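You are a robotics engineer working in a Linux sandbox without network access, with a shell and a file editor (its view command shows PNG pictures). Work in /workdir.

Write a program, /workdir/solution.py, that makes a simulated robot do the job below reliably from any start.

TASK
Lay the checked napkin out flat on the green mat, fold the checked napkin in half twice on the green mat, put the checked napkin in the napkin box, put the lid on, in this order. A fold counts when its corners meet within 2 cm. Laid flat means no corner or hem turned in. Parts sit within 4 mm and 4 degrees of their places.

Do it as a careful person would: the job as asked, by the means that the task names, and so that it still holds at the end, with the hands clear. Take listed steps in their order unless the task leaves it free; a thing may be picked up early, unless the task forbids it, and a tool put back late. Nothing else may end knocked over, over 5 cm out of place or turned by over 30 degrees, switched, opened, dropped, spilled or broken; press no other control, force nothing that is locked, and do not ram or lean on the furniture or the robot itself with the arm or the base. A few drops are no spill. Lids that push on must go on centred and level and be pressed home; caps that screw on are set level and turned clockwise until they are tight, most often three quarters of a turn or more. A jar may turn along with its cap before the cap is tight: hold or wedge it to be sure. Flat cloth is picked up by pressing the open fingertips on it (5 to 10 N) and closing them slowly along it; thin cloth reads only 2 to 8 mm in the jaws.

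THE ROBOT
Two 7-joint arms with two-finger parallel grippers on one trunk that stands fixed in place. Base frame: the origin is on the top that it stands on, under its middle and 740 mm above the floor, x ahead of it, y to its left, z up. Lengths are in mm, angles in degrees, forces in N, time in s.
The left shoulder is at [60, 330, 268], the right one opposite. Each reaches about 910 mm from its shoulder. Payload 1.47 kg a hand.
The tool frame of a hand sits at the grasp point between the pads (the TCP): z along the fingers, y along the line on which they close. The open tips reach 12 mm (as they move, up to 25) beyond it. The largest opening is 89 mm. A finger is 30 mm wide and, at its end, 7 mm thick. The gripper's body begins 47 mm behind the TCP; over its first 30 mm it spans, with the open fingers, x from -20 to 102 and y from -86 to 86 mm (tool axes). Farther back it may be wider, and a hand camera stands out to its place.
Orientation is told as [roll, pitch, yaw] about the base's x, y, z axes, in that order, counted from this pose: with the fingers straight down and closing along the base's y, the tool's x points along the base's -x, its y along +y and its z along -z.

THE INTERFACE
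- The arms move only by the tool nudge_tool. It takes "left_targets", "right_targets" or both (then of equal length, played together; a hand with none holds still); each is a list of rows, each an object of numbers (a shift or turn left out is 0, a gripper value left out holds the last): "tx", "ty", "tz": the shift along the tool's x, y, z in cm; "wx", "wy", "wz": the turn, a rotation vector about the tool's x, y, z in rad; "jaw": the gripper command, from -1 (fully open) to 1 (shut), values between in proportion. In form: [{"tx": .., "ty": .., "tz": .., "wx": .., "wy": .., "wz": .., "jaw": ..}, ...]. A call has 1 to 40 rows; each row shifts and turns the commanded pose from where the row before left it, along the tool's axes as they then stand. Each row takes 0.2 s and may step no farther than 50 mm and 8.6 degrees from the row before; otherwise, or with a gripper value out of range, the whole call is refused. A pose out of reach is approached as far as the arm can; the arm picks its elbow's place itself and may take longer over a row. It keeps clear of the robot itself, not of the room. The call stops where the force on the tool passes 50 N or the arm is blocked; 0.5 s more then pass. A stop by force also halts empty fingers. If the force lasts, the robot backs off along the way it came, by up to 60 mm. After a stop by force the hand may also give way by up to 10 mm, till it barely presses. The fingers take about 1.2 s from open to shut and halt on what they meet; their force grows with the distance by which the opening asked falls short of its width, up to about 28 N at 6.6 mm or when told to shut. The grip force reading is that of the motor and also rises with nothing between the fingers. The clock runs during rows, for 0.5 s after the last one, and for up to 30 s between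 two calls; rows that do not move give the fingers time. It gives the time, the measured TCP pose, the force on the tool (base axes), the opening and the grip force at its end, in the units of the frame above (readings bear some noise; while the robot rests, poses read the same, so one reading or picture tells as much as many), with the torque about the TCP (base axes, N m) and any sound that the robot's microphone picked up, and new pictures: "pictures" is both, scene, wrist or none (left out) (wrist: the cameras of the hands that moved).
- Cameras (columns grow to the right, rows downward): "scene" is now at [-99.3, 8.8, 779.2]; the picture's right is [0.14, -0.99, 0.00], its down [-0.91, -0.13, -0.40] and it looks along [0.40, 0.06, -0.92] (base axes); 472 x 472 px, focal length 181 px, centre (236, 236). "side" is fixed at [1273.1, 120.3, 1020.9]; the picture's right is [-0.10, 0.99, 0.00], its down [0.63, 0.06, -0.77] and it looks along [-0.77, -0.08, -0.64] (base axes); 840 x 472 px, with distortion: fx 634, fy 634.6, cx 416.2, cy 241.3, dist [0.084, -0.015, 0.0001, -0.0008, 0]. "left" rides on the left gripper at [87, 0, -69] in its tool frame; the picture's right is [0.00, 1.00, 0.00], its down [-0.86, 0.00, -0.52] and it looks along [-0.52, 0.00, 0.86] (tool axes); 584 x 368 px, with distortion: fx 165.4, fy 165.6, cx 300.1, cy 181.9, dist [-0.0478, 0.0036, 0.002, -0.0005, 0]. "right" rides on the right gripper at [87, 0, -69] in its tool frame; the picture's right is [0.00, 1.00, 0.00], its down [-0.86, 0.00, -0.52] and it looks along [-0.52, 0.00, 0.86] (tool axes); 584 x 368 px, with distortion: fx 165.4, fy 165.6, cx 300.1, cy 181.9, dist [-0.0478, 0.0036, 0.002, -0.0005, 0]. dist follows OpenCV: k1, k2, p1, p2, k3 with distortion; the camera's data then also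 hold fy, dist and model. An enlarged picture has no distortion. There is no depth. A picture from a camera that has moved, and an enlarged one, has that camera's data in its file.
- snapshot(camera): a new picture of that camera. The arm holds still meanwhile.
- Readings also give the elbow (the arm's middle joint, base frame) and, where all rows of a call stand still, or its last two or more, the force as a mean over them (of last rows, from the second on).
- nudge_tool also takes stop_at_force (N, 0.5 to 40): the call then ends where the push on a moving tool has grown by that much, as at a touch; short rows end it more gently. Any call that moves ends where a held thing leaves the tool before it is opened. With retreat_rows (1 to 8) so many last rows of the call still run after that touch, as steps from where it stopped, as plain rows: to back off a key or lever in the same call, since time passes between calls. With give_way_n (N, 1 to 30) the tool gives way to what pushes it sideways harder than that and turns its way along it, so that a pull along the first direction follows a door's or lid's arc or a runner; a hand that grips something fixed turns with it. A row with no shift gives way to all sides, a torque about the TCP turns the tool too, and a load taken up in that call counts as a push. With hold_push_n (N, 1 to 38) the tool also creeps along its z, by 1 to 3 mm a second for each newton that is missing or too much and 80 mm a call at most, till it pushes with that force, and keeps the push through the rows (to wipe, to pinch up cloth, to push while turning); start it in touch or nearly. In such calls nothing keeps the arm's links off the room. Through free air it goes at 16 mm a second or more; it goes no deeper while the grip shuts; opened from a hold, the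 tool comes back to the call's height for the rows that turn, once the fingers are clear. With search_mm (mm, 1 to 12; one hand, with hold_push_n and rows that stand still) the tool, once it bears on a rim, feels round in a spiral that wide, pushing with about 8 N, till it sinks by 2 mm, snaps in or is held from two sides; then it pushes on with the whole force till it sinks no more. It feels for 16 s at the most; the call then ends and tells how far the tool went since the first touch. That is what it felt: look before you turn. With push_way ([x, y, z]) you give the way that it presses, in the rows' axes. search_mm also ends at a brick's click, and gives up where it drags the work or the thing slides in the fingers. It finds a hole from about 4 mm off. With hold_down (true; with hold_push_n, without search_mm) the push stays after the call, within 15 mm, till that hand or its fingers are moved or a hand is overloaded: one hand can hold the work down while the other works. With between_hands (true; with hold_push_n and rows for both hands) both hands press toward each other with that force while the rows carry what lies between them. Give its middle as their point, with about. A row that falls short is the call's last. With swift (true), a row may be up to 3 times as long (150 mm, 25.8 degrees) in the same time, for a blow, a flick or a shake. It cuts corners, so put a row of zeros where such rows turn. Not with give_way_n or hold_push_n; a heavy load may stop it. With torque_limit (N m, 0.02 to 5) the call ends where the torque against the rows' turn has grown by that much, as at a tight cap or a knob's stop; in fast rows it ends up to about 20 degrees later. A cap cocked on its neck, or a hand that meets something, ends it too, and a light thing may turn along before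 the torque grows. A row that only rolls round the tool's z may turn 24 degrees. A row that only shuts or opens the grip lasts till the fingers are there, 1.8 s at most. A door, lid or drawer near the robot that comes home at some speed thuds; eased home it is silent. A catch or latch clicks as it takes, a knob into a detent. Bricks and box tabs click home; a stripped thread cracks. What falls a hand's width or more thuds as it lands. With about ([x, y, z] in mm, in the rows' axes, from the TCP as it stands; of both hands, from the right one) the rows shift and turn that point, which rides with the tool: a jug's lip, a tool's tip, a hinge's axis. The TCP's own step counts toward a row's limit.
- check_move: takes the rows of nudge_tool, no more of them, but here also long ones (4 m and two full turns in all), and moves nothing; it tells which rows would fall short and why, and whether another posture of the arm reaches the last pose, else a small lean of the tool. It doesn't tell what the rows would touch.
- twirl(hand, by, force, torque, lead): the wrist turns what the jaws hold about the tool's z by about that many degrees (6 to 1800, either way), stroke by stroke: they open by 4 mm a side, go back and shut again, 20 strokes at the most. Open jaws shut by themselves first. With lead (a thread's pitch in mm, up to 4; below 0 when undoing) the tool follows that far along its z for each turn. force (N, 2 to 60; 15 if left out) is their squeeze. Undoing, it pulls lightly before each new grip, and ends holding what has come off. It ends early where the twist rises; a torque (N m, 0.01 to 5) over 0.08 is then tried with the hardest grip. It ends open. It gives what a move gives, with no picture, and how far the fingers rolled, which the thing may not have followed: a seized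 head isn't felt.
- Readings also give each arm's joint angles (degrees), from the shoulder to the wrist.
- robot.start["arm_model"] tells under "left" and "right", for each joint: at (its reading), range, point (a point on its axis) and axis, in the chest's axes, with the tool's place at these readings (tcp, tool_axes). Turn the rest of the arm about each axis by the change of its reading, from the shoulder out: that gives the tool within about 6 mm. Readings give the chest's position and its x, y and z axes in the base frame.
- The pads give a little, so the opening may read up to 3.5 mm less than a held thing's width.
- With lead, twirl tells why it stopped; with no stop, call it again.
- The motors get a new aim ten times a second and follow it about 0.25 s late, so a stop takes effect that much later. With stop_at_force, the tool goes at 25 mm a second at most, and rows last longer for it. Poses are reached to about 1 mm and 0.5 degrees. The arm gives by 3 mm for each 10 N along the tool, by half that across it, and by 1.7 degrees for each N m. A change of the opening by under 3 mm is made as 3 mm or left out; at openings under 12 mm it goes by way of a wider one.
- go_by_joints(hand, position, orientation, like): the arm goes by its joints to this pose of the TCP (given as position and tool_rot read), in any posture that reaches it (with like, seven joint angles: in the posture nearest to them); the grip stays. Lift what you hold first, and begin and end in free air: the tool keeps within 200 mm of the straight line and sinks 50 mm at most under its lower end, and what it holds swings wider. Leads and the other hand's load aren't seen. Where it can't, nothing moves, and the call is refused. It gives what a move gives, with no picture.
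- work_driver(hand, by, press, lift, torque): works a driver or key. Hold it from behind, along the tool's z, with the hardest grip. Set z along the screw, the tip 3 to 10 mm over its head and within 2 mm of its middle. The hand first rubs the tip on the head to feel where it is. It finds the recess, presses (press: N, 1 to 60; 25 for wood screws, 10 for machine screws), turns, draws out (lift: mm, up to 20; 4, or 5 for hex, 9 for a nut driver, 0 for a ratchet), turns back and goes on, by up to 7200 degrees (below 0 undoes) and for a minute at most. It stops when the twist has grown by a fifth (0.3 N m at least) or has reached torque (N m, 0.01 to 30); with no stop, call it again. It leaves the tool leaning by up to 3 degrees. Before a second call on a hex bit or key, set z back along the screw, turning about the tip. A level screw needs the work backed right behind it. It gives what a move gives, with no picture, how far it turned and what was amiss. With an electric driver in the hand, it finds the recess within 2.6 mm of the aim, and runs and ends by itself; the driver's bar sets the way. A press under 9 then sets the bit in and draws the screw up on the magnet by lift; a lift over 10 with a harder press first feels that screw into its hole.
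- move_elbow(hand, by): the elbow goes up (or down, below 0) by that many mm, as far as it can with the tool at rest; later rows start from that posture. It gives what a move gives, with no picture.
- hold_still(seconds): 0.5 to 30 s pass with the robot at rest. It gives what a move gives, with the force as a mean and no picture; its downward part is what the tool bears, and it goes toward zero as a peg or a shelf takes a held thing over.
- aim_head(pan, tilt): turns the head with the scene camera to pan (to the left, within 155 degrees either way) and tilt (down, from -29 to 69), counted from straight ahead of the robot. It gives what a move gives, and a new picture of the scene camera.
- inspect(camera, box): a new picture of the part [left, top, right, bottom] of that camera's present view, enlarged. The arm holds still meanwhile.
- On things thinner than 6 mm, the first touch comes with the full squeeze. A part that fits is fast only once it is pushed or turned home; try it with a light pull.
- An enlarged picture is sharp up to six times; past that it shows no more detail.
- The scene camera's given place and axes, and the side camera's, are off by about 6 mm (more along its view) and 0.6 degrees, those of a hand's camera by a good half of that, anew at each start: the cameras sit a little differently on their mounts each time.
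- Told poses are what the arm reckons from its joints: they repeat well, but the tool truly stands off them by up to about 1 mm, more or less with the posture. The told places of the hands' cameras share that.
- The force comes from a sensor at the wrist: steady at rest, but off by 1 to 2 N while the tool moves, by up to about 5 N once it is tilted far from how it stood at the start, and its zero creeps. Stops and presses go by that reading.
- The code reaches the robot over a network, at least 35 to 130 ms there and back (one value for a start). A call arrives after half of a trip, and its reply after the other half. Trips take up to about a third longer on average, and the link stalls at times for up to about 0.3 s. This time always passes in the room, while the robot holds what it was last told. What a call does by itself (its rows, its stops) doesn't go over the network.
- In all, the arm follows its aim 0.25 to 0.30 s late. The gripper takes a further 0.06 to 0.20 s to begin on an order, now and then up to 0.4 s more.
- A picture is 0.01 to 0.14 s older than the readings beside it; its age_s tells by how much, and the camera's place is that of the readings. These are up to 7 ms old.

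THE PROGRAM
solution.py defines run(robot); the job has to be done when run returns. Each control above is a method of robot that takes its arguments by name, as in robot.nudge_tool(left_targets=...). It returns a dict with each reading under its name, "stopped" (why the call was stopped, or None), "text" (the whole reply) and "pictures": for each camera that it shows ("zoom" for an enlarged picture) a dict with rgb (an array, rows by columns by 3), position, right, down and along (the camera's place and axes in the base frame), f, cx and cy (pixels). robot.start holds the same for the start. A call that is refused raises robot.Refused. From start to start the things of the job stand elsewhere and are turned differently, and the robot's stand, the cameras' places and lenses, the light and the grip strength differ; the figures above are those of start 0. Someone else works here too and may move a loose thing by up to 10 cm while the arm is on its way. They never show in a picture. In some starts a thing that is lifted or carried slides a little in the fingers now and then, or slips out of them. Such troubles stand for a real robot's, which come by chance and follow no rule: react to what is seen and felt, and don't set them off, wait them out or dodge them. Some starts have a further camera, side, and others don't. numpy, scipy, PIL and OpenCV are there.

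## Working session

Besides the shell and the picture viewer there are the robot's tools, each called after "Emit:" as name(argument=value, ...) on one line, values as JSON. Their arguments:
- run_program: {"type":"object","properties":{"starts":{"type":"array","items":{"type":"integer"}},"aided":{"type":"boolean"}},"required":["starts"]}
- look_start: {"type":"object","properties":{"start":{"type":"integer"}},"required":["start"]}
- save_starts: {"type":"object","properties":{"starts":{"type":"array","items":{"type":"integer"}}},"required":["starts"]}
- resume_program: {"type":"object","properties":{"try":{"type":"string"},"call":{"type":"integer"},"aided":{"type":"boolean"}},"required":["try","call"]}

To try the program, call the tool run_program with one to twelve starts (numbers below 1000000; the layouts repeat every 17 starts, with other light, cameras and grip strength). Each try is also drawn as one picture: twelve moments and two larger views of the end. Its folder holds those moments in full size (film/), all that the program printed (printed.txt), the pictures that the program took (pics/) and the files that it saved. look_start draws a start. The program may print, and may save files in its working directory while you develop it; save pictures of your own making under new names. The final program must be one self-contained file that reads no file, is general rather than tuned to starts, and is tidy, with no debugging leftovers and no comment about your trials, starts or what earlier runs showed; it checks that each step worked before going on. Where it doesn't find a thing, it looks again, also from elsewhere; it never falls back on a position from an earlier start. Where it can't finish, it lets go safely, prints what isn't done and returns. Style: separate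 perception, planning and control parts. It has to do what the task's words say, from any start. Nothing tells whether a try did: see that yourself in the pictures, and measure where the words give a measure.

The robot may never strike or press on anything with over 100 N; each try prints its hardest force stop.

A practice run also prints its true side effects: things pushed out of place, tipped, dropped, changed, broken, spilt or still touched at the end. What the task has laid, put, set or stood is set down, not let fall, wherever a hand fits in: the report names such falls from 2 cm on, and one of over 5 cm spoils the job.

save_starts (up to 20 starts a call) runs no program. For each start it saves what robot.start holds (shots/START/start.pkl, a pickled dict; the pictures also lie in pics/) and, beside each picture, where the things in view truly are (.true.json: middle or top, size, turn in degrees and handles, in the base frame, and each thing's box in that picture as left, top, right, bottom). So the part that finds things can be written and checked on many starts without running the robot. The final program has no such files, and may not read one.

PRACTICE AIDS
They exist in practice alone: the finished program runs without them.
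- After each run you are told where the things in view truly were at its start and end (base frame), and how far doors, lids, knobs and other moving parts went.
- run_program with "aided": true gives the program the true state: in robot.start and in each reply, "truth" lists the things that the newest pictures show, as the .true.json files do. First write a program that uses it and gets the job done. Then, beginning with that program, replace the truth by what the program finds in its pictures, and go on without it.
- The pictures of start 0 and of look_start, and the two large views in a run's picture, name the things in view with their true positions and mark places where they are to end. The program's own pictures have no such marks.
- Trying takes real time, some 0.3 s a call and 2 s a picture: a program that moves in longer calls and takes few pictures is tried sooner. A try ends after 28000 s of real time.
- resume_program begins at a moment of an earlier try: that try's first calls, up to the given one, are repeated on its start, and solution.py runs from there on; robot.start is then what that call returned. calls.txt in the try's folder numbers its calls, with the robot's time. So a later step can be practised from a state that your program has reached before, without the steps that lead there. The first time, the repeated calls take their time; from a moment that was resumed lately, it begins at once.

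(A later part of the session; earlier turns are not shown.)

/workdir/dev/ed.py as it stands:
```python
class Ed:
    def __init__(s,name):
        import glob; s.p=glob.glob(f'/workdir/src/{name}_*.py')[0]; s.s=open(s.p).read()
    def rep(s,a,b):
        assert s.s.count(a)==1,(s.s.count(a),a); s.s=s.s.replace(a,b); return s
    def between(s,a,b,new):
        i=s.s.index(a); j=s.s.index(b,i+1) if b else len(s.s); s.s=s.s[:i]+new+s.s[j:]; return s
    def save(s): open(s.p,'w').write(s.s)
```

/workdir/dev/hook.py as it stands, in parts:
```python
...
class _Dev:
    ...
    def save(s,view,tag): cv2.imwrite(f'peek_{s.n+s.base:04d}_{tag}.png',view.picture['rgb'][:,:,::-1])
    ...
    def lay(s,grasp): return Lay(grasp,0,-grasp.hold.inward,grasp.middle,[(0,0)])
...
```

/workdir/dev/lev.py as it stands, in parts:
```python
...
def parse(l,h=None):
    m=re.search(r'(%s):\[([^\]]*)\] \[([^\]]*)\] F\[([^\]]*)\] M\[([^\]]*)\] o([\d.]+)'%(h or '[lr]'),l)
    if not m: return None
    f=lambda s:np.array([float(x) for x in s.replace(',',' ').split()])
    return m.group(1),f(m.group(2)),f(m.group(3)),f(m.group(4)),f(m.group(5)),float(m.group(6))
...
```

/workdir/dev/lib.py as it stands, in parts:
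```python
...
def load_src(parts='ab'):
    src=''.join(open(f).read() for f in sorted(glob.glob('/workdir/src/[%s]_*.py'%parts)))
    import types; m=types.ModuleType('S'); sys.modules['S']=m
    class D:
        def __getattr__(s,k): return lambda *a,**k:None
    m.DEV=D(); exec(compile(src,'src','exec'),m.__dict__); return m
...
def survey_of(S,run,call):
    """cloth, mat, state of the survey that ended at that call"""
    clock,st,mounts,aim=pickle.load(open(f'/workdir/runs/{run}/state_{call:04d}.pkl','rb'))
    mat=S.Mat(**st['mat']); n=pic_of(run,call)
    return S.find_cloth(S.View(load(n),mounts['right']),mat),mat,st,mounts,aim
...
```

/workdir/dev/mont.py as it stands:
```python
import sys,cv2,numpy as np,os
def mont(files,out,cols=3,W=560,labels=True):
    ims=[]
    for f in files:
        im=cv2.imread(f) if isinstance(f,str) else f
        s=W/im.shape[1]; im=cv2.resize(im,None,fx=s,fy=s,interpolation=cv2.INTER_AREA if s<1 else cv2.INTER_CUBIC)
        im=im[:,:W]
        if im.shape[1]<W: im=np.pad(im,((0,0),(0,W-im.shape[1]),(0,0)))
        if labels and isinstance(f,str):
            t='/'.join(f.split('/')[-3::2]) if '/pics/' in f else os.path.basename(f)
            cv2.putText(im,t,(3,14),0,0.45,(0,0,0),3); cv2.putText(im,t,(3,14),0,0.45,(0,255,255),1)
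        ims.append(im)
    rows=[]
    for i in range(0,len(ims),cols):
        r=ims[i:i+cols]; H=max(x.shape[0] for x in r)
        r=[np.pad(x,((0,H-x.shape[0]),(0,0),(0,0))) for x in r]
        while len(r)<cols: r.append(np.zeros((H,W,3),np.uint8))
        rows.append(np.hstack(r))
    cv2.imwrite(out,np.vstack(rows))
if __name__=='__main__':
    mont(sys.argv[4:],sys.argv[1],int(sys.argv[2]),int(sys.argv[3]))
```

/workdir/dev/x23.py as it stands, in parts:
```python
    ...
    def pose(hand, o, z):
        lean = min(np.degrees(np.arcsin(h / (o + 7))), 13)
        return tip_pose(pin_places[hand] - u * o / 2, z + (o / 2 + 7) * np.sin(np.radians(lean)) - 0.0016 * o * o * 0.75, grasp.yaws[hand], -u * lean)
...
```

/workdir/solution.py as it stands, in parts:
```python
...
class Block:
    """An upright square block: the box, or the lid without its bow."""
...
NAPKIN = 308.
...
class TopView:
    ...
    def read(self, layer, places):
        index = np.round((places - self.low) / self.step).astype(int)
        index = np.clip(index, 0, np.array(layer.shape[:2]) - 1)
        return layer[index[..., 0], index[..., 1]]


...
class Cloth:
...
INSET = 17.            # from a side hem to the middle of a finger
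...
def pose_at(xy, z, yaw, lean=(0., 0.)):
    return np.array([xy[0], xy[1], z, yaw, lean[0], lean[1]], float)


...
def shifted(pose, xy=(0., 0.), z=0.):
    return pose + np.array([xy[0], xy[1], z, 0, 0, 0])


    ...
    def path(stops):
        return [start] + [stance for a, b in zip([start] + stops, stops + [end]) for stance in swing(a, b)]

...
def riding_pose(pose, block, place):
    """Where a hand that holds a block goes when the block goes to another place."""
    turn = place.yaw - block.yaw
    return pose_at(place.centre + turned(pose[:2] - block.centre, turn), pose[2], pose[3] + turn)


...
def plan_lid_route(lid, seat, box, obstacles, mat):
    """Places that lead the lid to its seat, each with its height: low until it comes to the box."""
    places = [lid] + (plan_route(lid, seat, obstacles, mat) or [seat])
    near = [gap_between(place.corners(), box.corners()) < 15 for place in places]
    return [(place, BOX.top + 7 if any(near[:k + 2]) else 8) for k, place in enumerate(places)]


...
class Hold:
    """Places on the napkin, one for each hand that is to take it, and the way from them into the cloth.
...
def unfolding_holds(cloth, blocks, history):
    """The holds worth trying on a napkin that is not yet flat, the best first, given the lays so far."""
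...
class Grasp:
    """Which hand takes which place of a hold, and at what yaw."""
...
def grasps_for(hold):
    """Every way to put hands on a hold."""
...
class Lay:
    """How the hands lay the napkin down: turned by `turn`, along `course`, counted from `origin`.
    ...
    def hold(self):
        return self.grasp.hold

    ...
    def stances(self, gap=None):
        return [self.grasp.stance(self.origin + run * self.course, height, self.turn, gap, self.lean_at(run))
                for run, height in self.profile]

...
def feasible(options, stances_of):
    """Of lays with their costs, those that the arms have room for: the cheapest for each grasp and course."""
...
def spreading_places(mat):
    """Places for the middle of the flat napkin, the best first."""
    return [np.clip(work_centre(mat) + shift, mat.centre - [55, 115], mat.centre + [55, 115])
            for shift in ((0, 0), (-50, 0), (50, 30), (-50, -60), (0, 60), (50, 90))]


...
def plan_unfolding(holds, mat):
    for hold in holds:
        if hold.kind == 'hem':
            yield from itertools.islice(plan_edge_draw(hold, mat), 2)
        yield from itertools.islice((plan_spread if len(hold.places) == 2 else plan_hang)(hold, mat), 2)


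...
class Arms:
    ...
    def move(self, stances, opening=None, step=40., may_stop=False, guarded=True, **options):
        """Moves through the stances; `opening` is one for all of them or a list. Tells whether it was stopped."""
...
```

View /workdir/v/m.png

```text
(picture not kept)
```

```bash
cd /workdir && cat src/a_base.py; sed -n '1,264p' src/b_see.py | grep -v "^\s*$" | grep -n '"""\|#\|DEV' | cut -c1-170; cat dev/build.py
```

```text
"""Lays a napkin out flat, folds it twice, puts it in its box and puts the lid on.

The file has five parts: geometry, perception, planning, control and the job itself.
Lengths are in mm, angles in degrees, forces in N; places are in the robot's base frame.
"""
import itertools
from dataclasses import dataclass, field, replace

import cv2
import numpy as np
from scipy.optimize import least_squares
from scipy.spatial.transform import Rotation

HANDS = ('left', 'right')
SHOULDER = {'left': np.array([60., 330.]), 'right': np.array([60., -330.])}
UP = np.array([0., 0., 1.])


class Setback(Exception):
    """A step did not work out; it may be tried again after a new look."""


class GiveUp(Exception):
    """The job cannot be finished."""


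# ======================================================================================
# Geometry
# ======================================================================================

def length(v):
    return float(np.linalg.norm(v))


def unit(v):
    return np.asarray(v, float) / max(length(v), 1e-9)


def heading(v):
    return float(np.degrees(np.arctan2(v[1], v[0])))


def way(angle):
    return np.array([np.cos(np.radians(angle)), np.sin(np.radians(angle))])


def left_of(v):
    return np.array([-v[1], v[0]])


def wrap(angle, period=360):
    return (angle + period / 2) % period - period / 2


def turned(v, angle):
    c, s = way(angle)
    return np.asarray(v) @ np.array([[c, s], [-s, c]])


def normal_toward(along, toward):
    """The unit normal of a direction, on the side that `toward` points to."""
    normal = left_of(unit(along))
    return normal if normal @ toward >= 0 else -normal


def at_height(xy, z):
    xy = np.asarray(xy, float)
    return np.concatenate([xy, np.full(xy.shape[:-1] + (1,), float(z))], -1)


def distance_to_segment(points, a, b):
    share = np.clip((points - a) @ (b - a) / max((b - a) @ (b - a), 1e-9), 0, 1)
    return np.linalg.norm(points - a - np.multiply.outer(share, b - a), axis=-1)


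def fit_line(points):
    """A point on the line through the points, its way from first to last, and the scatter."""
    middle = points.mean(0)
    along = np.linalg.svd(points - middle, full_matrices=False)[2][0]
    along = along if along @ (points[-1] - points[0]) >= 0 else -along
    return middle, along, float(np.std((points - middle) @ left_of(along)))


def crossing(point_a, way_a, point_b, way_b):
    steps = np.linalg.lstsq(np.stack([way_a, -way_b], 1), point_b - point_a, rcond=None)[0]
    return point_a + steps[0] * way_a


def gap_between(a, b):
    """How far two convex polygons are apart at least; below zero where they overlap."""
    normals = [left_of(unit(q - p)) for shape in (a, b) for p, q in zip(shape, np.roll(shape, 1, 0))]
    return max(max((a @ n).min() - (b @ n).max(), (b @ n).min() - (a @ n).max()) for n in normals)


@dataclass
class Block:
    """An upright square block: the box, or the lid without its bow."""
    centre: np.ndarray
    yaw: float
    side: float
    top: float
    foot: float = 0.

    def corners(self):
        return self.centre + np.array([way(self.yaw + 45 + 90 * k) for k in range(4)]) * self.side / 2 ** .5

    def vertices(self):
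        return np.vstack([at_height(self.corners(), self.foot), at_height(self.corners(), self.top)])
1:# ======================================================================================
2:# Perception
3:# ======================================================================================
5:STRIPE = 19.6          # the napkin's middle lines run between two of its stripes
10:    """A picture with its camera; `mount` corrects the camera's place and turn in its own axes."""
28:        """The colours at a grid of pixels; black outside the picture."""
33:    """A picture mapped onto a level plane; rows run along x and columns along y."""
65:# ----- mat, box and lid ---------------------------------------------------------------
75:        """How far the outermost of the points lies inside the mat."""
87:    """The rough places of the box and the lid, by name, as far as the view shows them."""
110:    """Whether a bright cross runs over a blue square."""
120:    """Where the outline of a blue block runs in a picture, within `reach` mm of where it is expected.
122:    """
145:    """How many pixels along a normal blue gives way to another colour, or None."""
164:    """Fits a block to its outline in the pictures, and with `calibrate` the camera's mount too.
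166:    """
186:    """The convex outlines of the other things that stand on the wood round a block."""
203:# ----- napkin -------------------------------------------------------------------------
import sys,glob,re
src=''.join(open(f).read() for f in sorted(glob.glob('/workdir/src/?_*.py')))
if len(sys.argv)>1 and sys.argv[1]=='final':
    src=''.join(l for l in src.splitlines(True) if 'DEV.' not in l)
else:
    src+=open('/workdir/dev/hook.py').read()
    if len(sys.argv)>1: src+=open(sys.argv[1]).read()
compile(src,'solution.py','exec'); open('/workdir/solution.py','w').write(src); print(len(src.splitlines()),'lines')
```

```bash
cd /workdir && python3 dev/build.py final && cp -r src src_085 && cp solution.py solution_085.py && grep -n "DEV\|truth\|open(\|print(" solution.py; python3 - <<'E'
import ast,re,builtins,symtable
s=open('/workdir/solution.py').read(); t=ast.parse(s)
names=set()
for n in ast.walk(t):
    if isinstance(n,(ast.FunctionDef,ast.ClassDef)): names.add(n.name)
for n in t.body:
    if isinstance(n,ast.Assign): names|={x.id for x in n.targets if isinstance(x,ast.Name)}
print('unused',[n for n in names if len(re.findall(r'\b'+n+r'\b',s))<2])
g={}; exec(compile(s,'s','exec'),g)
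def walk(tb):
    for y in tb.get_symbols():
        if y.is_global() and y.is_referenced() and y.get_name() not in g and not hasattr(builtins,y.get_name()): print('undefined',tb.get_name(),y.get_name())
        if tb.get_type()=='function' and y.is_local() and not y.is_referenced() and not y.is_parameter() and not y.get_name().startswith(('_','.')) and not any(y.get_name() in [z.get_name() for z in c.get_symbols()] for c in tb.get_children()): print('unused local',tb.get_name(),y.get_name())
    for c in tb.get_children(): walk(c)
walk(symtable.symtable(s,'s','exec'))
print('long',[(i+1,len(l)) for i,l in enumerate(s.split('\n')) if len(l)>122])
E
sed -n '/def lay_flat/,/def fold_once/p' solution.py; head -30 /tmp/fake.py
```

```text
2097 lines
718:def hand_footprint(pose):
728:    return min(arms, gap_between(*(hand_footprint(stance[hand]) for hand in HANDS)) - 10)
2018:                print(f'Starting over at {self.arms.clock:.0f} s: {setback}.')
2093:            print(f'Not done as it should be: {"; ".join(job.flaws)}.')
2097:            print(f'Not done: {", ".join(STEPS[job.done:])}; {reason}.')
unused []
unused local blue_step blue
unused local blue_step lit
unused local misfit fitted
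unused local misfit corrected
unused local even_outline steps
unused local outer_square a
unused local outer_square b
unused local parted apart
unused local swing between
unused local genexpr stance
unused local plan_route middle
unused local parking_places far
unused local intruders distance
unused local plan_capping yaw
unused local plan_lid_route near
unused local diagonal_holds along
unused local triangle_holds inside
unused local halving_holds middles
unused local stance tcp
unused local stroking_grasps room
unused local plan_fold profile
unused local plan_fold cost
unused local packing_places centre
unused local packing_places yaw
unused local packing_path inward
unused local rows last
unused local rows jaws
unused local rows k
unused local scoop sink
unused local iron sink
unused local draw_apart sink
unused local locate attempt
unused local calibrate attempt
unused local calibrate middle
unused local carry attempt
unused local carry setback
unused local approach setback
unused local smooth attempt
unused local lay_flat setback
unused local pack attempt
unused local close_box attempt
unused local close_box setback
long [(617, 123), (970, 123), (1148, 123), (1250, 126), (1255, 125), (2051, 140)]
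    def lay_flat(self):
        """Unfolds the napkin until it lies flat on the mat, and gives it as it then lies."""
        touches = setbacks = 0
        while self.arms.clock < PATIENCE and setbacks < 8:
            try:
                cloth = self.survey()
                cloth = self.stroke(cloth, plan_flap_strokes(cloth, self.history))
                if is_spread(cloth):
                    cloth = self.smooth(cloth)
                flaw = unevenness(cloth)
                if flaw <= max(touches - 2, 0) / 2 and self.mat.margin(outer_square(cloth)) > 0:
                    return cloth
                touches += flaw < 30
                holds = unfolding_holds(cloth, self.blocks, self.history)
                self.lay_out(self.approach(plan_unfolding(holds[setbacks % len(holds):], self.mat)))
                setbacks = 0
            except Setback as setback:
                setbacks += 1
                self.let_go()
        raise GiveUp('the napkin would not lie flat')

    # ----- folding --------------------------------------------------------------------

    def insist(self, miss, complaint):
        """Starts over if a result misses the mark; the mark eases with each round, and the last one goes on."""
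        if miss > max(self.round - 2, 0) / 2:
            if self.round < ROUNDS - 1 and self.arms.clock < PATIENCE - 200:
                raise Setback(complaint)
            self.flaws.append(complaint)

    def trail_down(self, lay, gap=None):
        """Trails the hanging napkin onto the mat, lets go and looks at it."""
        stances = lay.stances(gap)
        if self.arms.move(stances, step=24, may_stop=True):
            self.arms.move([{hand: pose_at(pose, stances[-1][hand][2], pose[3]) for hand, pose in self.arms.aim.items()}],
                           step=15, may_stop=True)
        self.arms.let_fall_outward(HANDS, -lay.course, 36)
        self.history = [lay]
        return self.survey()

    def fold_once(self, cloth):
import importlib.util,numpy as np,pickle,glob,os,sys
from scipy.spatial.transform import Rotation as R
os.chdir('/tmp'); sp=importlib.util.spec_from_file_location('s','/workdir/solution.py'); S=importlib.util.module_from_spec(sp); sys.modules['s']=S; sp.loader.exec_module(S)
class Fake:
    class Refused(Exception): pass
    def __init__(s):
        s.start=pickle.load(open(sorted(glob.glob('/workdir/shots/*/start.pkl'))[0],'rb')); s.d=dict(s.start)
        s.T={h:(np.array(s.d[h+'_position'],float),S.tool_axes(np.array([0,0,0,s.d[h+'_tool_rot'][2],0,0.]))) for h in S.HANDS}
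    def nudge_tool(s,**k):
        for h in S.HANDS:
            p,A=s.T[h]
            for r in k.get(h+'_targets',[]):
                t=np.array([r['tx'],r['ty'],r['tz']])*10; w=[r['wx'],r['wy'],r['wz']]
                assert np.linalg.norm(t)<=50.01 and np.degrees(np.linalg.norm(w))<8.61
                p=p+A@t; A=A@R.from_rotvec(w).as_matrix()
                if 'jaw' in r: s.d[h+'_opening']=max((1-r['jaw'])*44.5,10)
            s.T[h]=p,A; s.d[h+'_position']=list(p); s.d[h+'_tool_rot']=list(R.from_matrix(A@np.diag([-1.,1,-1])).as_euler('xyz',degrees=True))
            s.d[h+'_force']=[0,0,k.get('hold_push_n',0)]
            if h+'_targets' in k: print(h[0],len(k[h+'_targets']),p.round(1),np.round(s.d[h+'_tool_rot'],1),s.d[h+'_opening'])
        s.d['stopped']=None; return dict(s.d)
    def inspect(s,**k): return {'pictures':{'zoom':{'rgb':np.zeros((9,9,3),np.uint8)}}}
r=Fake(); job=S.Job(r); a=job.arms
S.Arms.measured0=S.Arms.measured
def measured(self,h):
    p=S.Arms.measured0(self,h); p[3]=self.aim[h][3]+S.wrap(p[3]-self.aim[h][3]); return p
S.Arms.measured=measured
g=next(S.grasps_for(S.Hold('hem',[np.array([380.,-90])],np.array([1.,0]),32)))
p=S.shifted(g.start['left'],z=130); r.T['left']=(p[:3].copy(),S.tool_axes(p)); a.aim['left']=p; a.aim['right']=S.REST['right'].copy(); r.T['right']=(S.REST['right'][:3].copy(),S.tool_axes(S.REST['right'])); a.scoop(g)
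print('bear'); a.bear_on('left',g.start['left']); print('sweep'); a.sweep('left')
print('lid'); print(job.press_lid_home('left'))
```

```bash
cd /workdir && cat > dev/build.py <<'E'
import sys,glob,re,ast
src=''.join(open(f).read() for f in sorted(glob.glob('/workdir/src/?_*.py')))
if len(sys.argv)>1 and sys.argv[1]=='final':
    src=''.join(l for l in src.splitlines(True) if 'DEV.' not in l)
    L=src.splitlines(True)
    used=lambda node,name:any(isinstance(x,ast.Name) and x.id==name and isinstance(x.ctx,ast.Load) for x in ast.walk(node))
    for n in ast.walk(ast.parse(src)):
        if isinstance(n,ast.ExceptHandler) and n.name and not used(n,n.name): L[n.lineno-1]=L[n.lineno-1].replace(' as '+n.name,'')
        if isinstance(n,ast.For) and getattr(n.target,'id','')=='attempt' and not used(n,'attempt'): L[n.lineno-1]=L[n.lineno-1].replace('attempt','_')
    src=''.join(L)
else:
    src+=open('/workdir/dev/hook.py').read()
    if len(sys.argv)>1: src+=open(sys.argv[1]).read()
compile(src,'solution.py','exec'); open('/workdir/solution.py','w').write(src); print(len(src.splitlines()),'lines')
E
cat > /tmp/e2.py <<'E'
import sys; sys.path.insert(0,'/workdir/dev')
from ed import Ed
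e=Ed('e')
e.rep("holds[setbacks % len(holds):]","holds[setbacks % max(len(holds), 1):]")
e.rep('''        route = [{hand: shifted(riding_pose(grip, lid, place), z=z)} for place, z in plan_lid_route(lid, seat, box, self.clutter, self.mat)]
''','''        route = [{hand: shifted(riding_pose(grip, lid, place), z=z)}
                 for place, z in plan_lid_route(lid, seat, box, self.clutter, self.mat)]
''')
e.rep('''            self.arms.move([{hand: pose_at(pose, stances[-1][hand][2], pose[3]) for hand, pose in self.arms.aim.items()}],
                           step=15, may_stop=True)
''','''            below = {hand: pose_at(pose, stances[-1][hand][2], pose[3]) for hand, pose in self.arms.aim.items()}
            self.arms.move([below], step=15, may_stop=True)
''')
e.save()
c=Ed('c')
c.rep('''    for grasp, lean, (rank, middle) in itertools.product(grasps_for(hold), (8, 18, 28, 36), enumerate(spreading_places(mat))):
''','''    places = enumerate(spreading_places(mat))
    for grasp, lean, (rank, middle) in itertools.product(grasps_for(hold), (8, 18, 28, 36), places):
''')
c.rep('''    return feasible([option for option in options if abs(option[1].turn) < 125], lambda lay: lay.stances(NAPKIN - 2 * INSET))
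''','''    options = [(cost, lay) for cost, lay in options if abs(lay.turn) < 125]
    return feasible(options, lambda lay: lay.stances(NAPKIN - 2 * INSET))
''')
c.save()
E
python3 /tmp/e2.py && python3 dev/build.py final && rm -rf src_085 && cp -r src src_085 && cp solution.py solution_085.py && sed -i "s/a.sweep('left')/a.sweep('left',8); print(a.clock)/" /tmp/fake.py && python3 /tmp/fake.py | tail -16; grep -n "except \|for _ in" solution.py | head -30; python3 - <<'E'
import sys; sys.path.insert(0,'/workdir/dev')
from lib import *
S=load_src('abc')
def hist(st): return [S.Lay(S.Grasp(S.Hold(**{k:v for k,v in a.items() if k in S.Hold.__dataclass_fields__}),y),*r) for a,y,*r in st.get('history',[])]
cl,mat,st,mounts,aim=survey_of(S,'084_start47',137)
l=next(S.plan_unfolding(S.unfolding_holds(cl,{k:S.Block(**v) for k,v in st['blocks'].items()},hist(st)),mat)); print(l.hold.kind,l.over_edge,l.turn)
cl,mat,st,mounts,aim=survey_of(S,'084_start47',254)
l=next(S.plan_unfolding(S.unfolding_holds(cl,{k:S.Block(**v) for k,v in st['blocks'].items()},hist(st)),mat)); print(l.hold.kind,l.over_edge,l.turn)
E
```

```text
2100 lines
l 4 [380.  -90.   20.7] [-0. -0. 90.] 72.0
l 2 [380.  -90.   20.7] [-0. -0. 90.] 72.0
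l 1 [380.  -90.   20.7] [-0. -0. 90.] 72.0
sweep
l 15 [380.  -90.   20.7] [-0. -0. 90.] 10
0.0
lid
l 5 [380.  -90.   20.7] [-0. -0. 90.] 10
l 1 [380.  -90.   20.7] [-0. -0. 90.] 72.0
l 2 [380.  -90.   20.7] [-0. -0. 90.] 72.0
l 5 [380.  -90.   20.7] [-0. -0. 90.] 72.0
l 1 [380.  -90.   32.9] [-0. -0. 90.] 72.0
True
l 6 [342.  -90.   24.9] [-0. -0. 90.] 28.0
156.51603034960473
[np.float64(115.0), np.float64(115.0)]
247:    for _ in range(2):
1411:        except self.robot.Refused as refusal:
1511:        except Setback:
1519:        for _ in range(4):
1694:        for _ in range(5):
1711:        for _ in range(3):
1780:        for _ in range(6):
1796:            except Setback:
1843:            except Setback:
1871:        for _ in range(2):
1894:            except Setback:
1992:        for _ in range(3):
2019:            except Setback as setback:
2075:        for _ in range(7):
2083:            except Setback:
2097:    except (Setback, GiveUp) as reason:
hem False 2.1092221511966613
hem False 2.241121746847284
```

Emit:
run_program(starts=[51,52,53,54,55,56,57,58,59,61,63,66])

```text
start 51: the program ran to its end; ended at 1271 s after 633 calls; force stops 0; side effects: none; picture: runs/085_start51/film.png
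truly, at the start (base frame, mm): checked napkin middle [336.0, -127.0, 21.0], its own corners [[425.0, -151.0, 1.0], [345.0, -53.0, 2.0], [364.0, -71.0, 24.0], [273.0, -227.0, 24.0]], 20% lying open; green mat top [265.0, -100.0, 0.0], turned 90.0 degrees; napkin box top [253.0, 158.0, 4.0], turned -163.0 degrees; napkin box middle [253.0, 158.0, 20.0], turned -163.0 degrees; bow lid middle [307.0, -322.0, 22.0], turned -24.0 degrees
truly, at the end (base frame, mm): checked napkin middle [228.0, 369.0, 8.0], its own corners [[290.0, 455.0, 17.0], [269.0, 451.0, 20.0], [279.0, 468.0, 7.0], [280.0, 461.0, 11.0]], 26% lying open; green mat top [265.0, -100.0, 0.0], turned 90.0 degrees; napkin box top [237.0, 370.0, 4.0], turned -165.0 degrees; napkin box middle [237.0, 370.0, 20.0], turned -165.0 degrees; bow lid middle [246.0, 154.0, 22.0], turned 17.0 degrees; teal t-shirt middle [119.0, -673.0, 36.0], its own corners (two of the hem, then the upper outer ends) [[115.0, -594.0, 5.0], [123.0, -666.0, 5.0], [21.0, -722.0, 5.0], [196.0, -618.0, 5.0]], the middle of its top edge [96.0, -757.0, 9.0], 20% lying open; washing tub middle [110.0, -670.0, 35.0], turned 180.0 degrees
Starting over at 447 s: the second fold is askew.
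Starting over at 824 s: the second fold is askew.
Not done as it should be: the napkin has come askew in the box.

start 52: the program ran to its end; ended at 1095 s after 594 calls; force stops 0; side effects: none; picture: runs/085_start52/film.png
truly, at the start (base frame, mm): checked napkin middle [405.0, -17.0, 20.0], its own corners [[493.0, -36.0, 1.0], [412.0, 34.0, 1.0], [434.0, 27.0, 42.0], [357.0, -143.0, 26.0]], 23% lying open; green mat top [365.0, 0.0, 0.0], turned 90.0 degrees; napkin box top [404.0, 256.0, 4.0], turned -71.0 degrees; napkin box middle [404.0, 256.0, 20.0], turned -71.0 degrees; bow lid middle [346.0, -241.0, 22.0], turned 1.0 degrees
truly, at the end (base frame, mm): checked napkin middle [397.0, 309.0, 8.0], its own corners [[440.0, 406.0, 10.0], [440.0, 405.0, 5.0], [429.0, 408.0, 15.0], [441.0, 401.0, 16.0]], 26% lying open; green mat top [365.0, 0.0, 0.0], turned 90.0 degrees; napkin box top [400.0, 310.0, 4.0], turned -69.0 degrees; napkin box middle [400.0, 310.0, 20.0], turned -69.0 degrees; bow lid middle [401.0, 311.0, 44.0], turned 21.0 degrees; teal t-shirt middle [222.0, -583.0, 36.0], its own corners (two of the hem, then the upper outer ends) [[222.0, -503.0, 5.0], [226.0, -576.0, 5.0], [121.0, -626.0, 5.0], [302.0, -532.0, 5.0]], the middle of its top edge [194.0, -665.0, 9.0], 21% lying open; washing tub middle [213.0, -579.0, 35.0], turned 177.0 degrees
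Starting over at 281 s: the first fold is askew.
Starting over at 475 s: the napkin has come askew in the box.

start 53: the program ran to its end; ended at 855 s after 442 calls; force stops 0; side effects: none; picture: runs/085_start53/film.png
truly, at the start (base frame, mm): checked napkin middle [410.0, 13.0, 20.0], its own corners [[490.0, -5.0, 9.0], [449.0, 87.0, 1.0], [453.0, 63.0, 6.0], [338.0, -107.0, 23.0]], 23% lying open; green mat top [365.0, 50.0, 0.0], turned 90.0 degrees; napkin box top [456.0, 231.0, 4.0], turned 88.0 degrees; napkin box middle [456.0, 231.0, 20.0], turned 88.0 degrees; bow lid middle [358.0, -209.0, 22.0], turned 138.0 degrees
truly, at the end (base frame, mm): checked napkin middle [454.0, 235.0, 8.0], its own corners [[536.0, 304.0, 8.0], [520.0, 307.0, 12.0], [536.0, 305.0, 13.0], [535.0, 300.0, 12.0]], 26% lying open; green mat top [365.0, 50.0, 0.0], turned 90.0 degrees; napkin box top [458.0, 232.0, 4.0], turned 88.0 degrees; napkin box middle [458.0, 232.0, 20.0], turned 88.0 degrees; bow lid middle [458.0, 231.0, 44.0], turned 178.0 degrees; teal t-shirt middle [219.0, -523.0, 36.0], its own corners (two of the hem, then the upper outer ends) [[215.0, -444.0, 5.0], [223.0, -516.0, 5.0], [121.0, -572.0, 5.0], [296.0, -468.0, 5.0]], the middle of its top edge [196.0, -607.0, 9.0], 20% lying open; washing tub middle [210.0, -520.0, 35.0], turned 180.0 degrees
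Starting over at 305 s: the second fold is askew.

start 54: the program ran to its end; ended at 1398 s after 720 calls; force stops 0; side effects: none; picture: runs/085_start54/film.png
truly, at the start (base frame, mm): checked napkin middle [316.0, 19.0, 19.0], its own corners [[391.0, -25.0, 1.0], [338.0, 65.0, 1.0], [356.0, 58.0, 36.0], [243.0, -88.0, 6.0]], 22% lying open; green mat top [315.0, 0.0, 0.0], turned 90.0 degrees; napkin box top [345.0, 248.0, 4.0], turned -158.0 degrees; napkin box middle [345.0, 248.0, 20.0], turned -158.0 degrees; bow lid middle [368.0, -260.0, 22.0], turned -38.0 degrees
truly, at the end (base frame, mm): checked napkin middle [343.0, 244.0, 8.0], its own corners [[398.0, 336.0, 15.0], [364.0, 322.0, 25.0], [398.0, 338.0, 10.0], [400.0, 330.0, 13.0]], 26% lying open; green mat top [315.0, 0.0, 0.0], turned 90.0 degrees; napkin box top [348.0, 249.0, 4.0], turned -159.0 degrees; napkin box middle [348.0, 249.0, 20.0], turned -159.0 degrees; bow lid middle [347.0, 247.0, 44.0], turned 21.0 degrees; teal t-shirt middle [169.0, -574.0, 36.0], its own corners (two of the hem, then the upper outer ends) [[165.0, -495.0, 5.0], [173.0, -567.0, 5.0], [70.0, -623.0, 5.0], [246.0, -519.0, 5.0]], the middle of its top edge [146.0, -658.0, 9.0], 21% lying open; washing tub middle [160.0, -571.0, 35.0], turned 180.0 degrees
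Starting over at 882 s: the second fold is askew.

start 55: the program ran to its end; ended at 1173 s after 584 calls; force stops 0; side effects: none; picture: runs/085_start55/film.png
truly, at the start (base frame, mm): checked napkin middle [270.0, 39.0, 20.0], its own corners [[358.0, 31.0, 5.0], [271.0, 86.0, 1.0], [282.0, 94.0, 1.0], [211.0, -85.0, 1.0]], 21% lying open; green mat top [265.0, 50.0, 0.0], turned 90.0 degrees; napkin box top [288.0, 306.0, 4.0], turned -10.0 degrees; napkin box middle [288.0, 306.0, 20.0], turned -10.0 degrees; bow lid middle [280.0, -213.0, 22.0], turned -101.0 degrees
truly, at the end (base frame, mm): checked napkin middle [281.0, 312.0, 9.0], its own corners [[375.0, 361.0, 15.0], [358.0, 367.0, 10.0], [374.0, 374.0, 5.0], [371.0, 360.0, 13.0]], 25% lying open; green mat top [265.0, 50.0, 0.0], turned 90.0 degrees; napkin box top [291.0, 306.0, 4.0], turned -10.0 degrees; napkin box middle [291.0, 306.0, 20.0], turned -10.0 degrees; bow lid middle [291.0, 305.0, 44.0], turned -101.0 degrees; teal t-shirt middle [119.0, -523.0, 36.0], its own corners (two of the hem, then the upper outer ends) [[115.0, -444.0, 5.0], [123.0, -516.0, 5.0], [21.0, -572.0, 5.0], [196.0, -468.0, 5.0]], the middle of its top edge [96.0, -607.0, 9.0], 20% lying open; washing tub middle [110.0, -520.0, 35.0], turned 180.0 degrees
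truly, parts that move: brown carton right bottom flap turns from 90 (shut) to 0 (open) degrees: -0 at the start, -0 to -0 on the way, -0 at the end; brown carton left bottom flap turns from 90 (shut) to 0 (open) degrees: 0 at the start, 0 to 0 on the way, 0 at the end; brown carton front bottom flap turns from 90 (shut) to 0 (open) degrees: 0 at the start, 0 to 0 on the way, 0 at the end; brown carton back bottom flap turns from 90 (shut) to 0 (open) degrees: 0 at the start, 0 to 0 on the way, 0 at the end
Starting over at 604 s: the right hand fell short of its aim.

start 56: the program ran to its end; ended at 1088 s after 533 calls; force stops 0; side effects: none; picture: runs/085_start56/film.png
truly, at the start (base frame, mm): checked napkin middle [448.0, -49.0, 23.0], its own corners [[507.0, -119.0, 2.0], [511.0, 0.0, 1.0], [505.0, -35.0, 13.0], [332.0, -116.0, 1.0]], 21% lying open; green mat top [365.0, -50.0, 0.0], turned 90.0 degrees; napkin box top [398.0, 225.0, 4.0], turned 141.0 degrees; napkin box middle [398.0, 225.0, 20.0], turned 141.0 degrees; bow lid middle [436.0, -314.0, 22.0], turned -29.0 degrees
truly, at the end (base frame, mm): checked napkin middle [465.0, 232.0, 8.0], its own corners [[566.0, 234.0, 11.0], [567.0, 248.0, 6.0], [567.0, 261.0, 17.0], [569.0, 247.0, 5.0]], 26% lying open; green mat top [365.0, -50.0, 0.0], turned 90.0 degrees; napkin box top [467.0, 229.0, 4.0], turned 146.0 degrees; napkin box middle [467.0, 229.0, 20.0], turned 146.0 degrees; bow lid middle [467.0, 229.0, 44.0], turned -34.0 degrees; teal t-shirt middle [219.0, -623.0, 36.0], its own corners (two of the hem, then the upper outer ends) [[215.0, -544.0, 5.0], [223.0, -616.0, 5.0], [121.0, -672.0, 5.0], [296.0, -568.0, 5.0]], the middle of its top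 edge [196.0, -707.0, 9.0], 20% lying open; washing tub middle [210.0, -620.0, 35.0], turned 180.0 degrees
Starting over at 399 s: the second fold is askew.
Starting over at 651 s: the second fold is askew.

start 57: the program ran to its end; ended at 1566 s after 808 calls; force stops 0; side effects: none; picture: runs/085_start57/film.png
truly, at the start (base frame, mm): checked napkin middle [474.0, -90.0, 19.0], its own corners [[555.0, -120.0, 1.0], [481.0, -41.0, 1.0], [477.0, -62.0, 49.0], [447.0, -227.0, 1.0]], 23% lying open; green mat top [415.0, -150.0, 0.0], turned 90.0 degrees; napkin box top [416.0, 122.0, 4.0], turned -102.0 degrees; napkin box middle [416.0, 122.0, 20.0], turned -102.0 degrees; bow lid middle [394.0, -446.0, 22.0], turned 91.0 degrees
truly, at the end (base frame, mm): checked napkin middle [413.0, 127.0, 8.0], its own corners [[491.0, 195.0, 19.0], [506.0, 175.0, 5.0], [506.0, 173.0, 14.0], [492.0, 159.0, 9.0]], 26% lying open; green mat top [415.0, -150.0, 0.0], turned 90.0 degrees; napkin box top [418.0, 124.0, 4.0], turned -103.0 degrees; napkin box middle [418.0, 124.0, 20.0], turned -103.0 degrees; bow lid middle [418.0, 123.0, 44.0], turned 77.0 degrees; teal t-shirt middle [269.0, -723.0, 36.0], its own corners (two of the hem, then the upper outer ends) [[265.0, -644.0, 5.0], [273.0, -716.0, 5.0], [171.0, -772.0, 5.0], [346.0, -668.0, 5.0]], the middle of its top edge [246.0, -807.0, 9.0], 20% lying open; washing tub middle [260.0, -720.0, 35.0], turned 180.0 degrees
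Starting over at 1149 s: the napkin has come askew in the box.
Not done as it should be: the napkin has come askew in the box.

start 58: the program ran to its end; ended at 1479 s after 746 calls; force stops 1, the hardest at 50 N; side effects: none; picture: runs/085_start58/film.png
truly, at the start (base frame, mm): checked napkin middle [375.0, -5.0, 21.0], its own corners [[469.0, -28.0, 4.0], [386.0, 41.0, 1.0], [404.0, 44.0, 28.0], [352.0, -124.0, 5.0]], 22% lying open; green mat top [415.0, 0.0, 0.0], turned 90.0 degrees; napkin box top [516.0, 263.0, 4.0], turned -10.0 degrees; napkin box middle [516.0, 263.0, 20.0], turned -10.0 degrees; bow lid middle [467.0, -303.0, 22.0], turned 89.0 degrees
truly, at the end (base frame, mm): checked napkin middle [413.0, 83.0, 5.0], its own corners [[258.0, 116.0, 1.0], [269.0, 135.0, 1.0], [551.0, 9.0, 1.0], [541.0, 3.0, 1.0]], 30% lying open; green mat top [415.0, 0.0, 0.0], turned 90.0 degrees; napkin box top [512.0, 384.0, 4.0], turned 0.0 degrees; napkin box middle [512.0, 384.0, 20.0], turned 0.0 degrees; bow lid middle [531.0, -385.0, 22.0], turned 90.0 degrees
Starting over at 302 s: the second fold is askew.
Starting over at 547 s: the second fold is askew.
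Starting over at 879 s: the second fold is askew.
Starting over at 1193 s: the second fold is askew.
Starting over at 1472 s: the left hand fell short of its aim.
Not done: lay the napkin flat, fold it in half, fold it in half again, put it in the box, put the lid on; the napkin would not lie flat.

start 59: the program ran to its end; ended at 504 s after 279 calls; force stops 0; side effects: none; picture: runs/085_start59/film.png
truly, at the start (base frame, mm): checked napkin middle [383.0, -50.0, 22.0], its own corners [[463.0, -90.0, 1.0], [407.0, 15.0, 1.0], [423.0, -12.0, 23.0], [300.0, -149.0, 12.0]], 18% lying open; green mat top [315.0, -50.0, 0.0], turned 90.0 degrees; napkin box top [309.0, 169.0, 4.0], turned -151.0 degrees; napkin box middle [309.0, 169.0, 20.0], turned -151.0 degrees; bow lid middle [294.0, -331.0, 22.0], turned 148.0 degrees
truly, at the end (base frame, mm): checked napkin middle [302.0, 165.0, 8.0], its own corners [[324.0, 261.0, 18.0], [326.0, 270.0, 5.0], [335.0, 270.0, 5.0], [324.0, 264.0, 11.0]], 26% lying open; green mat top [315.0, -50.0, 0.0], turned 90.0 degrees; napkin box top [310.0, 168.0, 4.0], turned -151.0 degrees; napkin box middle [310.0, 168.0, 20.0], turned -151.0 degrees; bow lid middle [309.0, 167.0, 44.0], turned -151.0 degrees; teal t-shirt middle [169.0, -623.0, 36.0], its own corners (two of the hem, then the upper outer ends) [[165.0, -544.0, 5.0], [173.0, -616.0, 5.0], [71.0, -672.0, 5.0], [246.0, -568.0, 5.0]], the middle of its top edge [146.0, -707.0, 9.0], 20% lying open; washing tub middle [160.0, -620.0, 35.0], turned 180.0 degrees

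start 61: the program ran to its end; ended at 1432 s after 720 calls; force stops 0; side effects: none; picture: runs/085_start61/film.png
truly, at the start (base frame, mm): checked napkin middle [415.0, -133.0, 20.0], its own corners [[498.0, -146.0, 2.0], [456.0, -63.0, 1.0], [414.0, -92.0, 47.0], [358.0, -230.0, 25.0]], 25% lying open; green mat top [415.0, -100.0, 0.0], turned 90.0 degrees; napkin box top [378.0, 108.0, 4.0], turned 133.0 degrees; napkin box middle [378.0, 108.0, 20.0], turned 133.0 degrees; bow lid middle [363.0, -360.0, 22.0], turned 57.0 degrees
truly, at the end (base frame, mm): checked napkin middle [402.0, -11.0, 2.0], its own corners [[550.0, -175.0, 5.0], [560.0, 137.0, 1.0], [257.0, 147.0, 14.0], [244.0, -159.0, 7.0]], 98% lying open; green mat top [415.0, -100.0, 0.0], turned 90.0 degrees; napkin box top [369.0, 386.0, 4.0], turned 90.0 degrees; napkin box middle [369.0, 386.0, 20.0], turned 90.0 degrees; bow lid middle [368.0, -384.0, 22.0], turned 93.0 degrees
Starting over at 469 s: the second fold is askew.
Starting over at 704 s: the left hand fell short of its aim.
Starting over at 898 s: the left hand fell short of its aim.
Starting over at 1155 s: the napkin is out of reach.
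Starting over at 1244 s: the napkin is out of reach.
Starting over at 1337 s: the napkin is out of reach.
Starting over at 1429 s: the napkin is out of reach.
Not done: lay the napkin flat, fold it in half, fold it in half again, put it in the box, put the lid on; the napkin would not lie flat.

start 63: the program ran to its end; ended at 497 s after 277 calls; force stops 0; side effects: none; picture: runs/085_start63/film.png
truly, at the start (base frame, mm): checked napkin middle [239.0, -25.0, 19.0], its own corners [[325.0, -36.0, 7.0], [257.0, 25.0, 1.0], [266.0, 30.0, 20.0], [156.0, -124.0, 1.0]], 21% lying open; green mat top [265.0, -50.0, 0.0], turned 90.0 degrees; napkin box top [312.0, 223.0, 4.0], turned 57.0 degrees; napkin box middle [312.0, 223.0, 20.0], turned 57.0 degrees; bow lid middle [390.0, -433.0, 22.0], turned -173.0 degrees; teal t-shirt middle [119.0, -623.0, 36.0], its own corners (two of the hem, then the upper outer ends) [[115.0, -544.0, 5.0], [123.0, -616.0, 5.0], [21.0, -672.0, 5.0], [196.0, -568.0, 5.0]], the middle of its top edge [96.0, -707.0, 9.0], 20% lying open
truly, at the end (base frame, mm): checked napkin middle [320.0, 237.0, 9.0], its own corners [[425.0, 267.0, 7.0], [415.0, 271.0, 11.0], [424.0, 258.0, 12.0], [420.0, 253.0, 8.0]], 25% lying open; green mat top [265.0, -50.0, 0.0], turned 90.0 degrees; napkin box top [316.0, 227.0, 4.0], turned 56.0 degrees; napkin box middle [316.0, 227.0, 20.0], turned 56.0 degrees; bow lid middle [316.0, 227.0, 44.0], turned -124.0 degrees; teal t-shirt middle [119.0, -623.0, 36.0], its own corners (two of the hem, then the upper outer ends) [[115.0, -544.0, 5.0], [123.0, -616.0, 5.0], [21.0, -672.0, 5.0], [196.0, -568.0, 5.0]], the middle of its top edge [96.0, -707.0, 9.0], 20%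 lying open; washing tub middle [110.0, -620.0, 35.0], turned 180.0 degrees

start 66: the program ran to its end; ended at 966 s after 512 calls; force stops 0; side effects: none; picture: runs/085_start66/film.png
truly, at the start (base frame, mm): checked napkin middle [538.0, -164.0, 21.0], its own corners [[619.0, -196.0, 7.0], [552.0, -105.0, 1.0], [579.0, -123.0, 8.0], [470.0, -268.0, 2.0]], 21% lying open; green mat top [465.0, -200.0, 0.0], turned 90.0 degrees; napkin box top [453.0, 89.0, 4.0], turned 167.0 degrees; napkin box middle [453.0, 89.0, 20.0], turned 167.0 degrees; bow lid middle [510.0, -434.0, 22.0], turned 98.0 degrees
truly, at the end (base frame, mm): checked napkin middle [455.0, 88.0, 9.0], its own corners [[548.0, 138.0, 7.0], [549.0, 135.0, 12.0], [552.0, 130.0, 11.0], [542.0, 136.0, 11.0]], 24% lying open; green mat top [465.0, -200.0, 0.0], turned 90.0 degrees; napkin box top [454.0, 91.0, 4.0], turned 166.0 degrees; napkin box middle [454.0, 91.0, 20.0], turned 166.0 degrees; bow lid middle [455.0, 91.0, 44.0], turned 75.0 degrees; teal t-shirt middle [319.0, -773.0, 36.0], its own corners (two of the hem, then the upper outer ends) [[315.0, -694.0, 5.0], [323.0, -766.0, 5.0], [221.0, -822.0, 5.0], [396.0, -718.0, 5.0]], the middle of its top edge [296.0, -857.0, 9.0], 20% lying open; washing tub middle [310.0, -770.0, 35.0], turned 180.0 degrees
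Starting over at 448 s: the second fold is askew.
```

```bash
cd /workdir && cmp solution.py solution_085.py && python3 - <<'E'
import numpy as np
R={51:[[290,455,17],[269,451,20],[279,468,7],[280,461,11]],52:[[440,406,10],[440,405,5],[429,408,15],[441,401,16]],53:[[536,304,8],[520,307,12],[536,305,13],[535,300,12]],54:[[398,336,15],[364,322,25],[398,338,10],[400,330,13]],55:[[375,361,15],[358,367,10],[374,374,5],[371,360,13]],56:[[566,234,11],[567,248,6],[567,261,17],[569,247,5]],57:[[491,195,19],[506,175,5],[506,173,14],[492,159,9]],59:[[324,261,18],[326,270,5],[335,270,5],[324,264,11]],63:[[425,267,7],[415,271,11],[424,258,12],[420,253,8]],66:[[548,138,7],[549,135,12],[552,130,11],[542,136,11]]}
for k,C in R.items():
    C=np.array(C,float); print(k,'3D %.1f 2D %.1f'%(np.linalg.norm(C[:,None]-C,axis=-1).max(),np.linalg.norm(C[:,None,:2]-C[:,:2],axis=-1).max()))
E
ls runs/085_start51 runs/085_start51/film; tail -45 runs/085_start51/calls.txt | cut -c1-230; ls runs/085_start51/pics | tail -40 | grep png | tr '\n' ' '
```

```text
51 3D 23.6 2D 21.4
52 3D 15.2 2D 13.9
53 3D 16.8 2D 16.6
54 3D 40.5 2D 37.6
55 3D 18.7 2D 18.0
56 3D 27.7 2D 27.0
57 3D 37.4 2D 36.0
59 3D 19.3 2D 14.2
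63 3D 18.9 2D 18.7
66 3D 11.7 2D 11.7
runs/085_start51:
calls.txt
film
film.png
pics
printed.txt
solution.py

runs/085_start51/film:
00_0s.png
01_35s.png
02_73s.png
03_133s.png
04_193s.png
05_303s.png
06_428s.png
07_631s.png
08_740s.png
09_918s.png
10_1075s.png
11_1271s.png
589 1198.5 s nudge_tool
590 1198.8 s snapshot
591 1199.0 s inspect
592 1204.2 s nudge_tool
593 1204.3 s snapshot
594 1204.4 s inspect
595 1209.5 s nudge_tool
596 1209.5 s snapshot
597 1209.8 s inspect
598 1211.7 s nudge_tool
599 1212.5 s nudge_tool
600 1214.5 s nudge_tool
601 1216.0 s nudge_tool
602 1220.0 s nudge_tool
603 1221.2 s nudge_tool
604 1222.4 s nudge_tool
605 1223.6 s nudge_tool
606 1225.2 s nudge_tool
607 1225.3 s snapshot
608 1225.5 s inspect
609 1231.4 s nudge_tool
610 1231.5 s snapshot
611 1231.7 s inspect
612 1236.9 s nudge_tool
613 1237.0 s snapshot
614 1237.2 s inspect
615 1238.9 s nudge_tool
616 1239.9 s nudge_tool
617 1241.2 s nudge_tool
618 1243.4 s nudge_tool
619 1249.4 s nudge_tool
620 1249.5 s snapshot
621 1250.5 s nudge_tool
622 1253.3 s nudge_tool
623 1254.9 s nudge_tool
624 1256.7 s nudge_tool
625 1257.7 s nudge_tool
626 1258.7 s nudge_tool
627 1259.7 s nudge_tool
628 1260.7 s nudge_tool
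629 1262.3 s nudge_tool
630 1263.0 s nudge_tool
631 1264.2 s nudge_tool
632 1265.4 s nudge_tool
633 1271.4 s nudge_tool
620_left.png 621_zoom.png 631_left.png 632_zoom.png 634_right.png 635_zoom.png 637_left.png 648_left.png 649_zoom.png 651_right.png 652_zoom.png 654_left.png 655_zoom.png 665_left.png 666_zoom.png 668_right.png 669_zoom.png 671_right.png 672_zoom.png 678_right.png 
```

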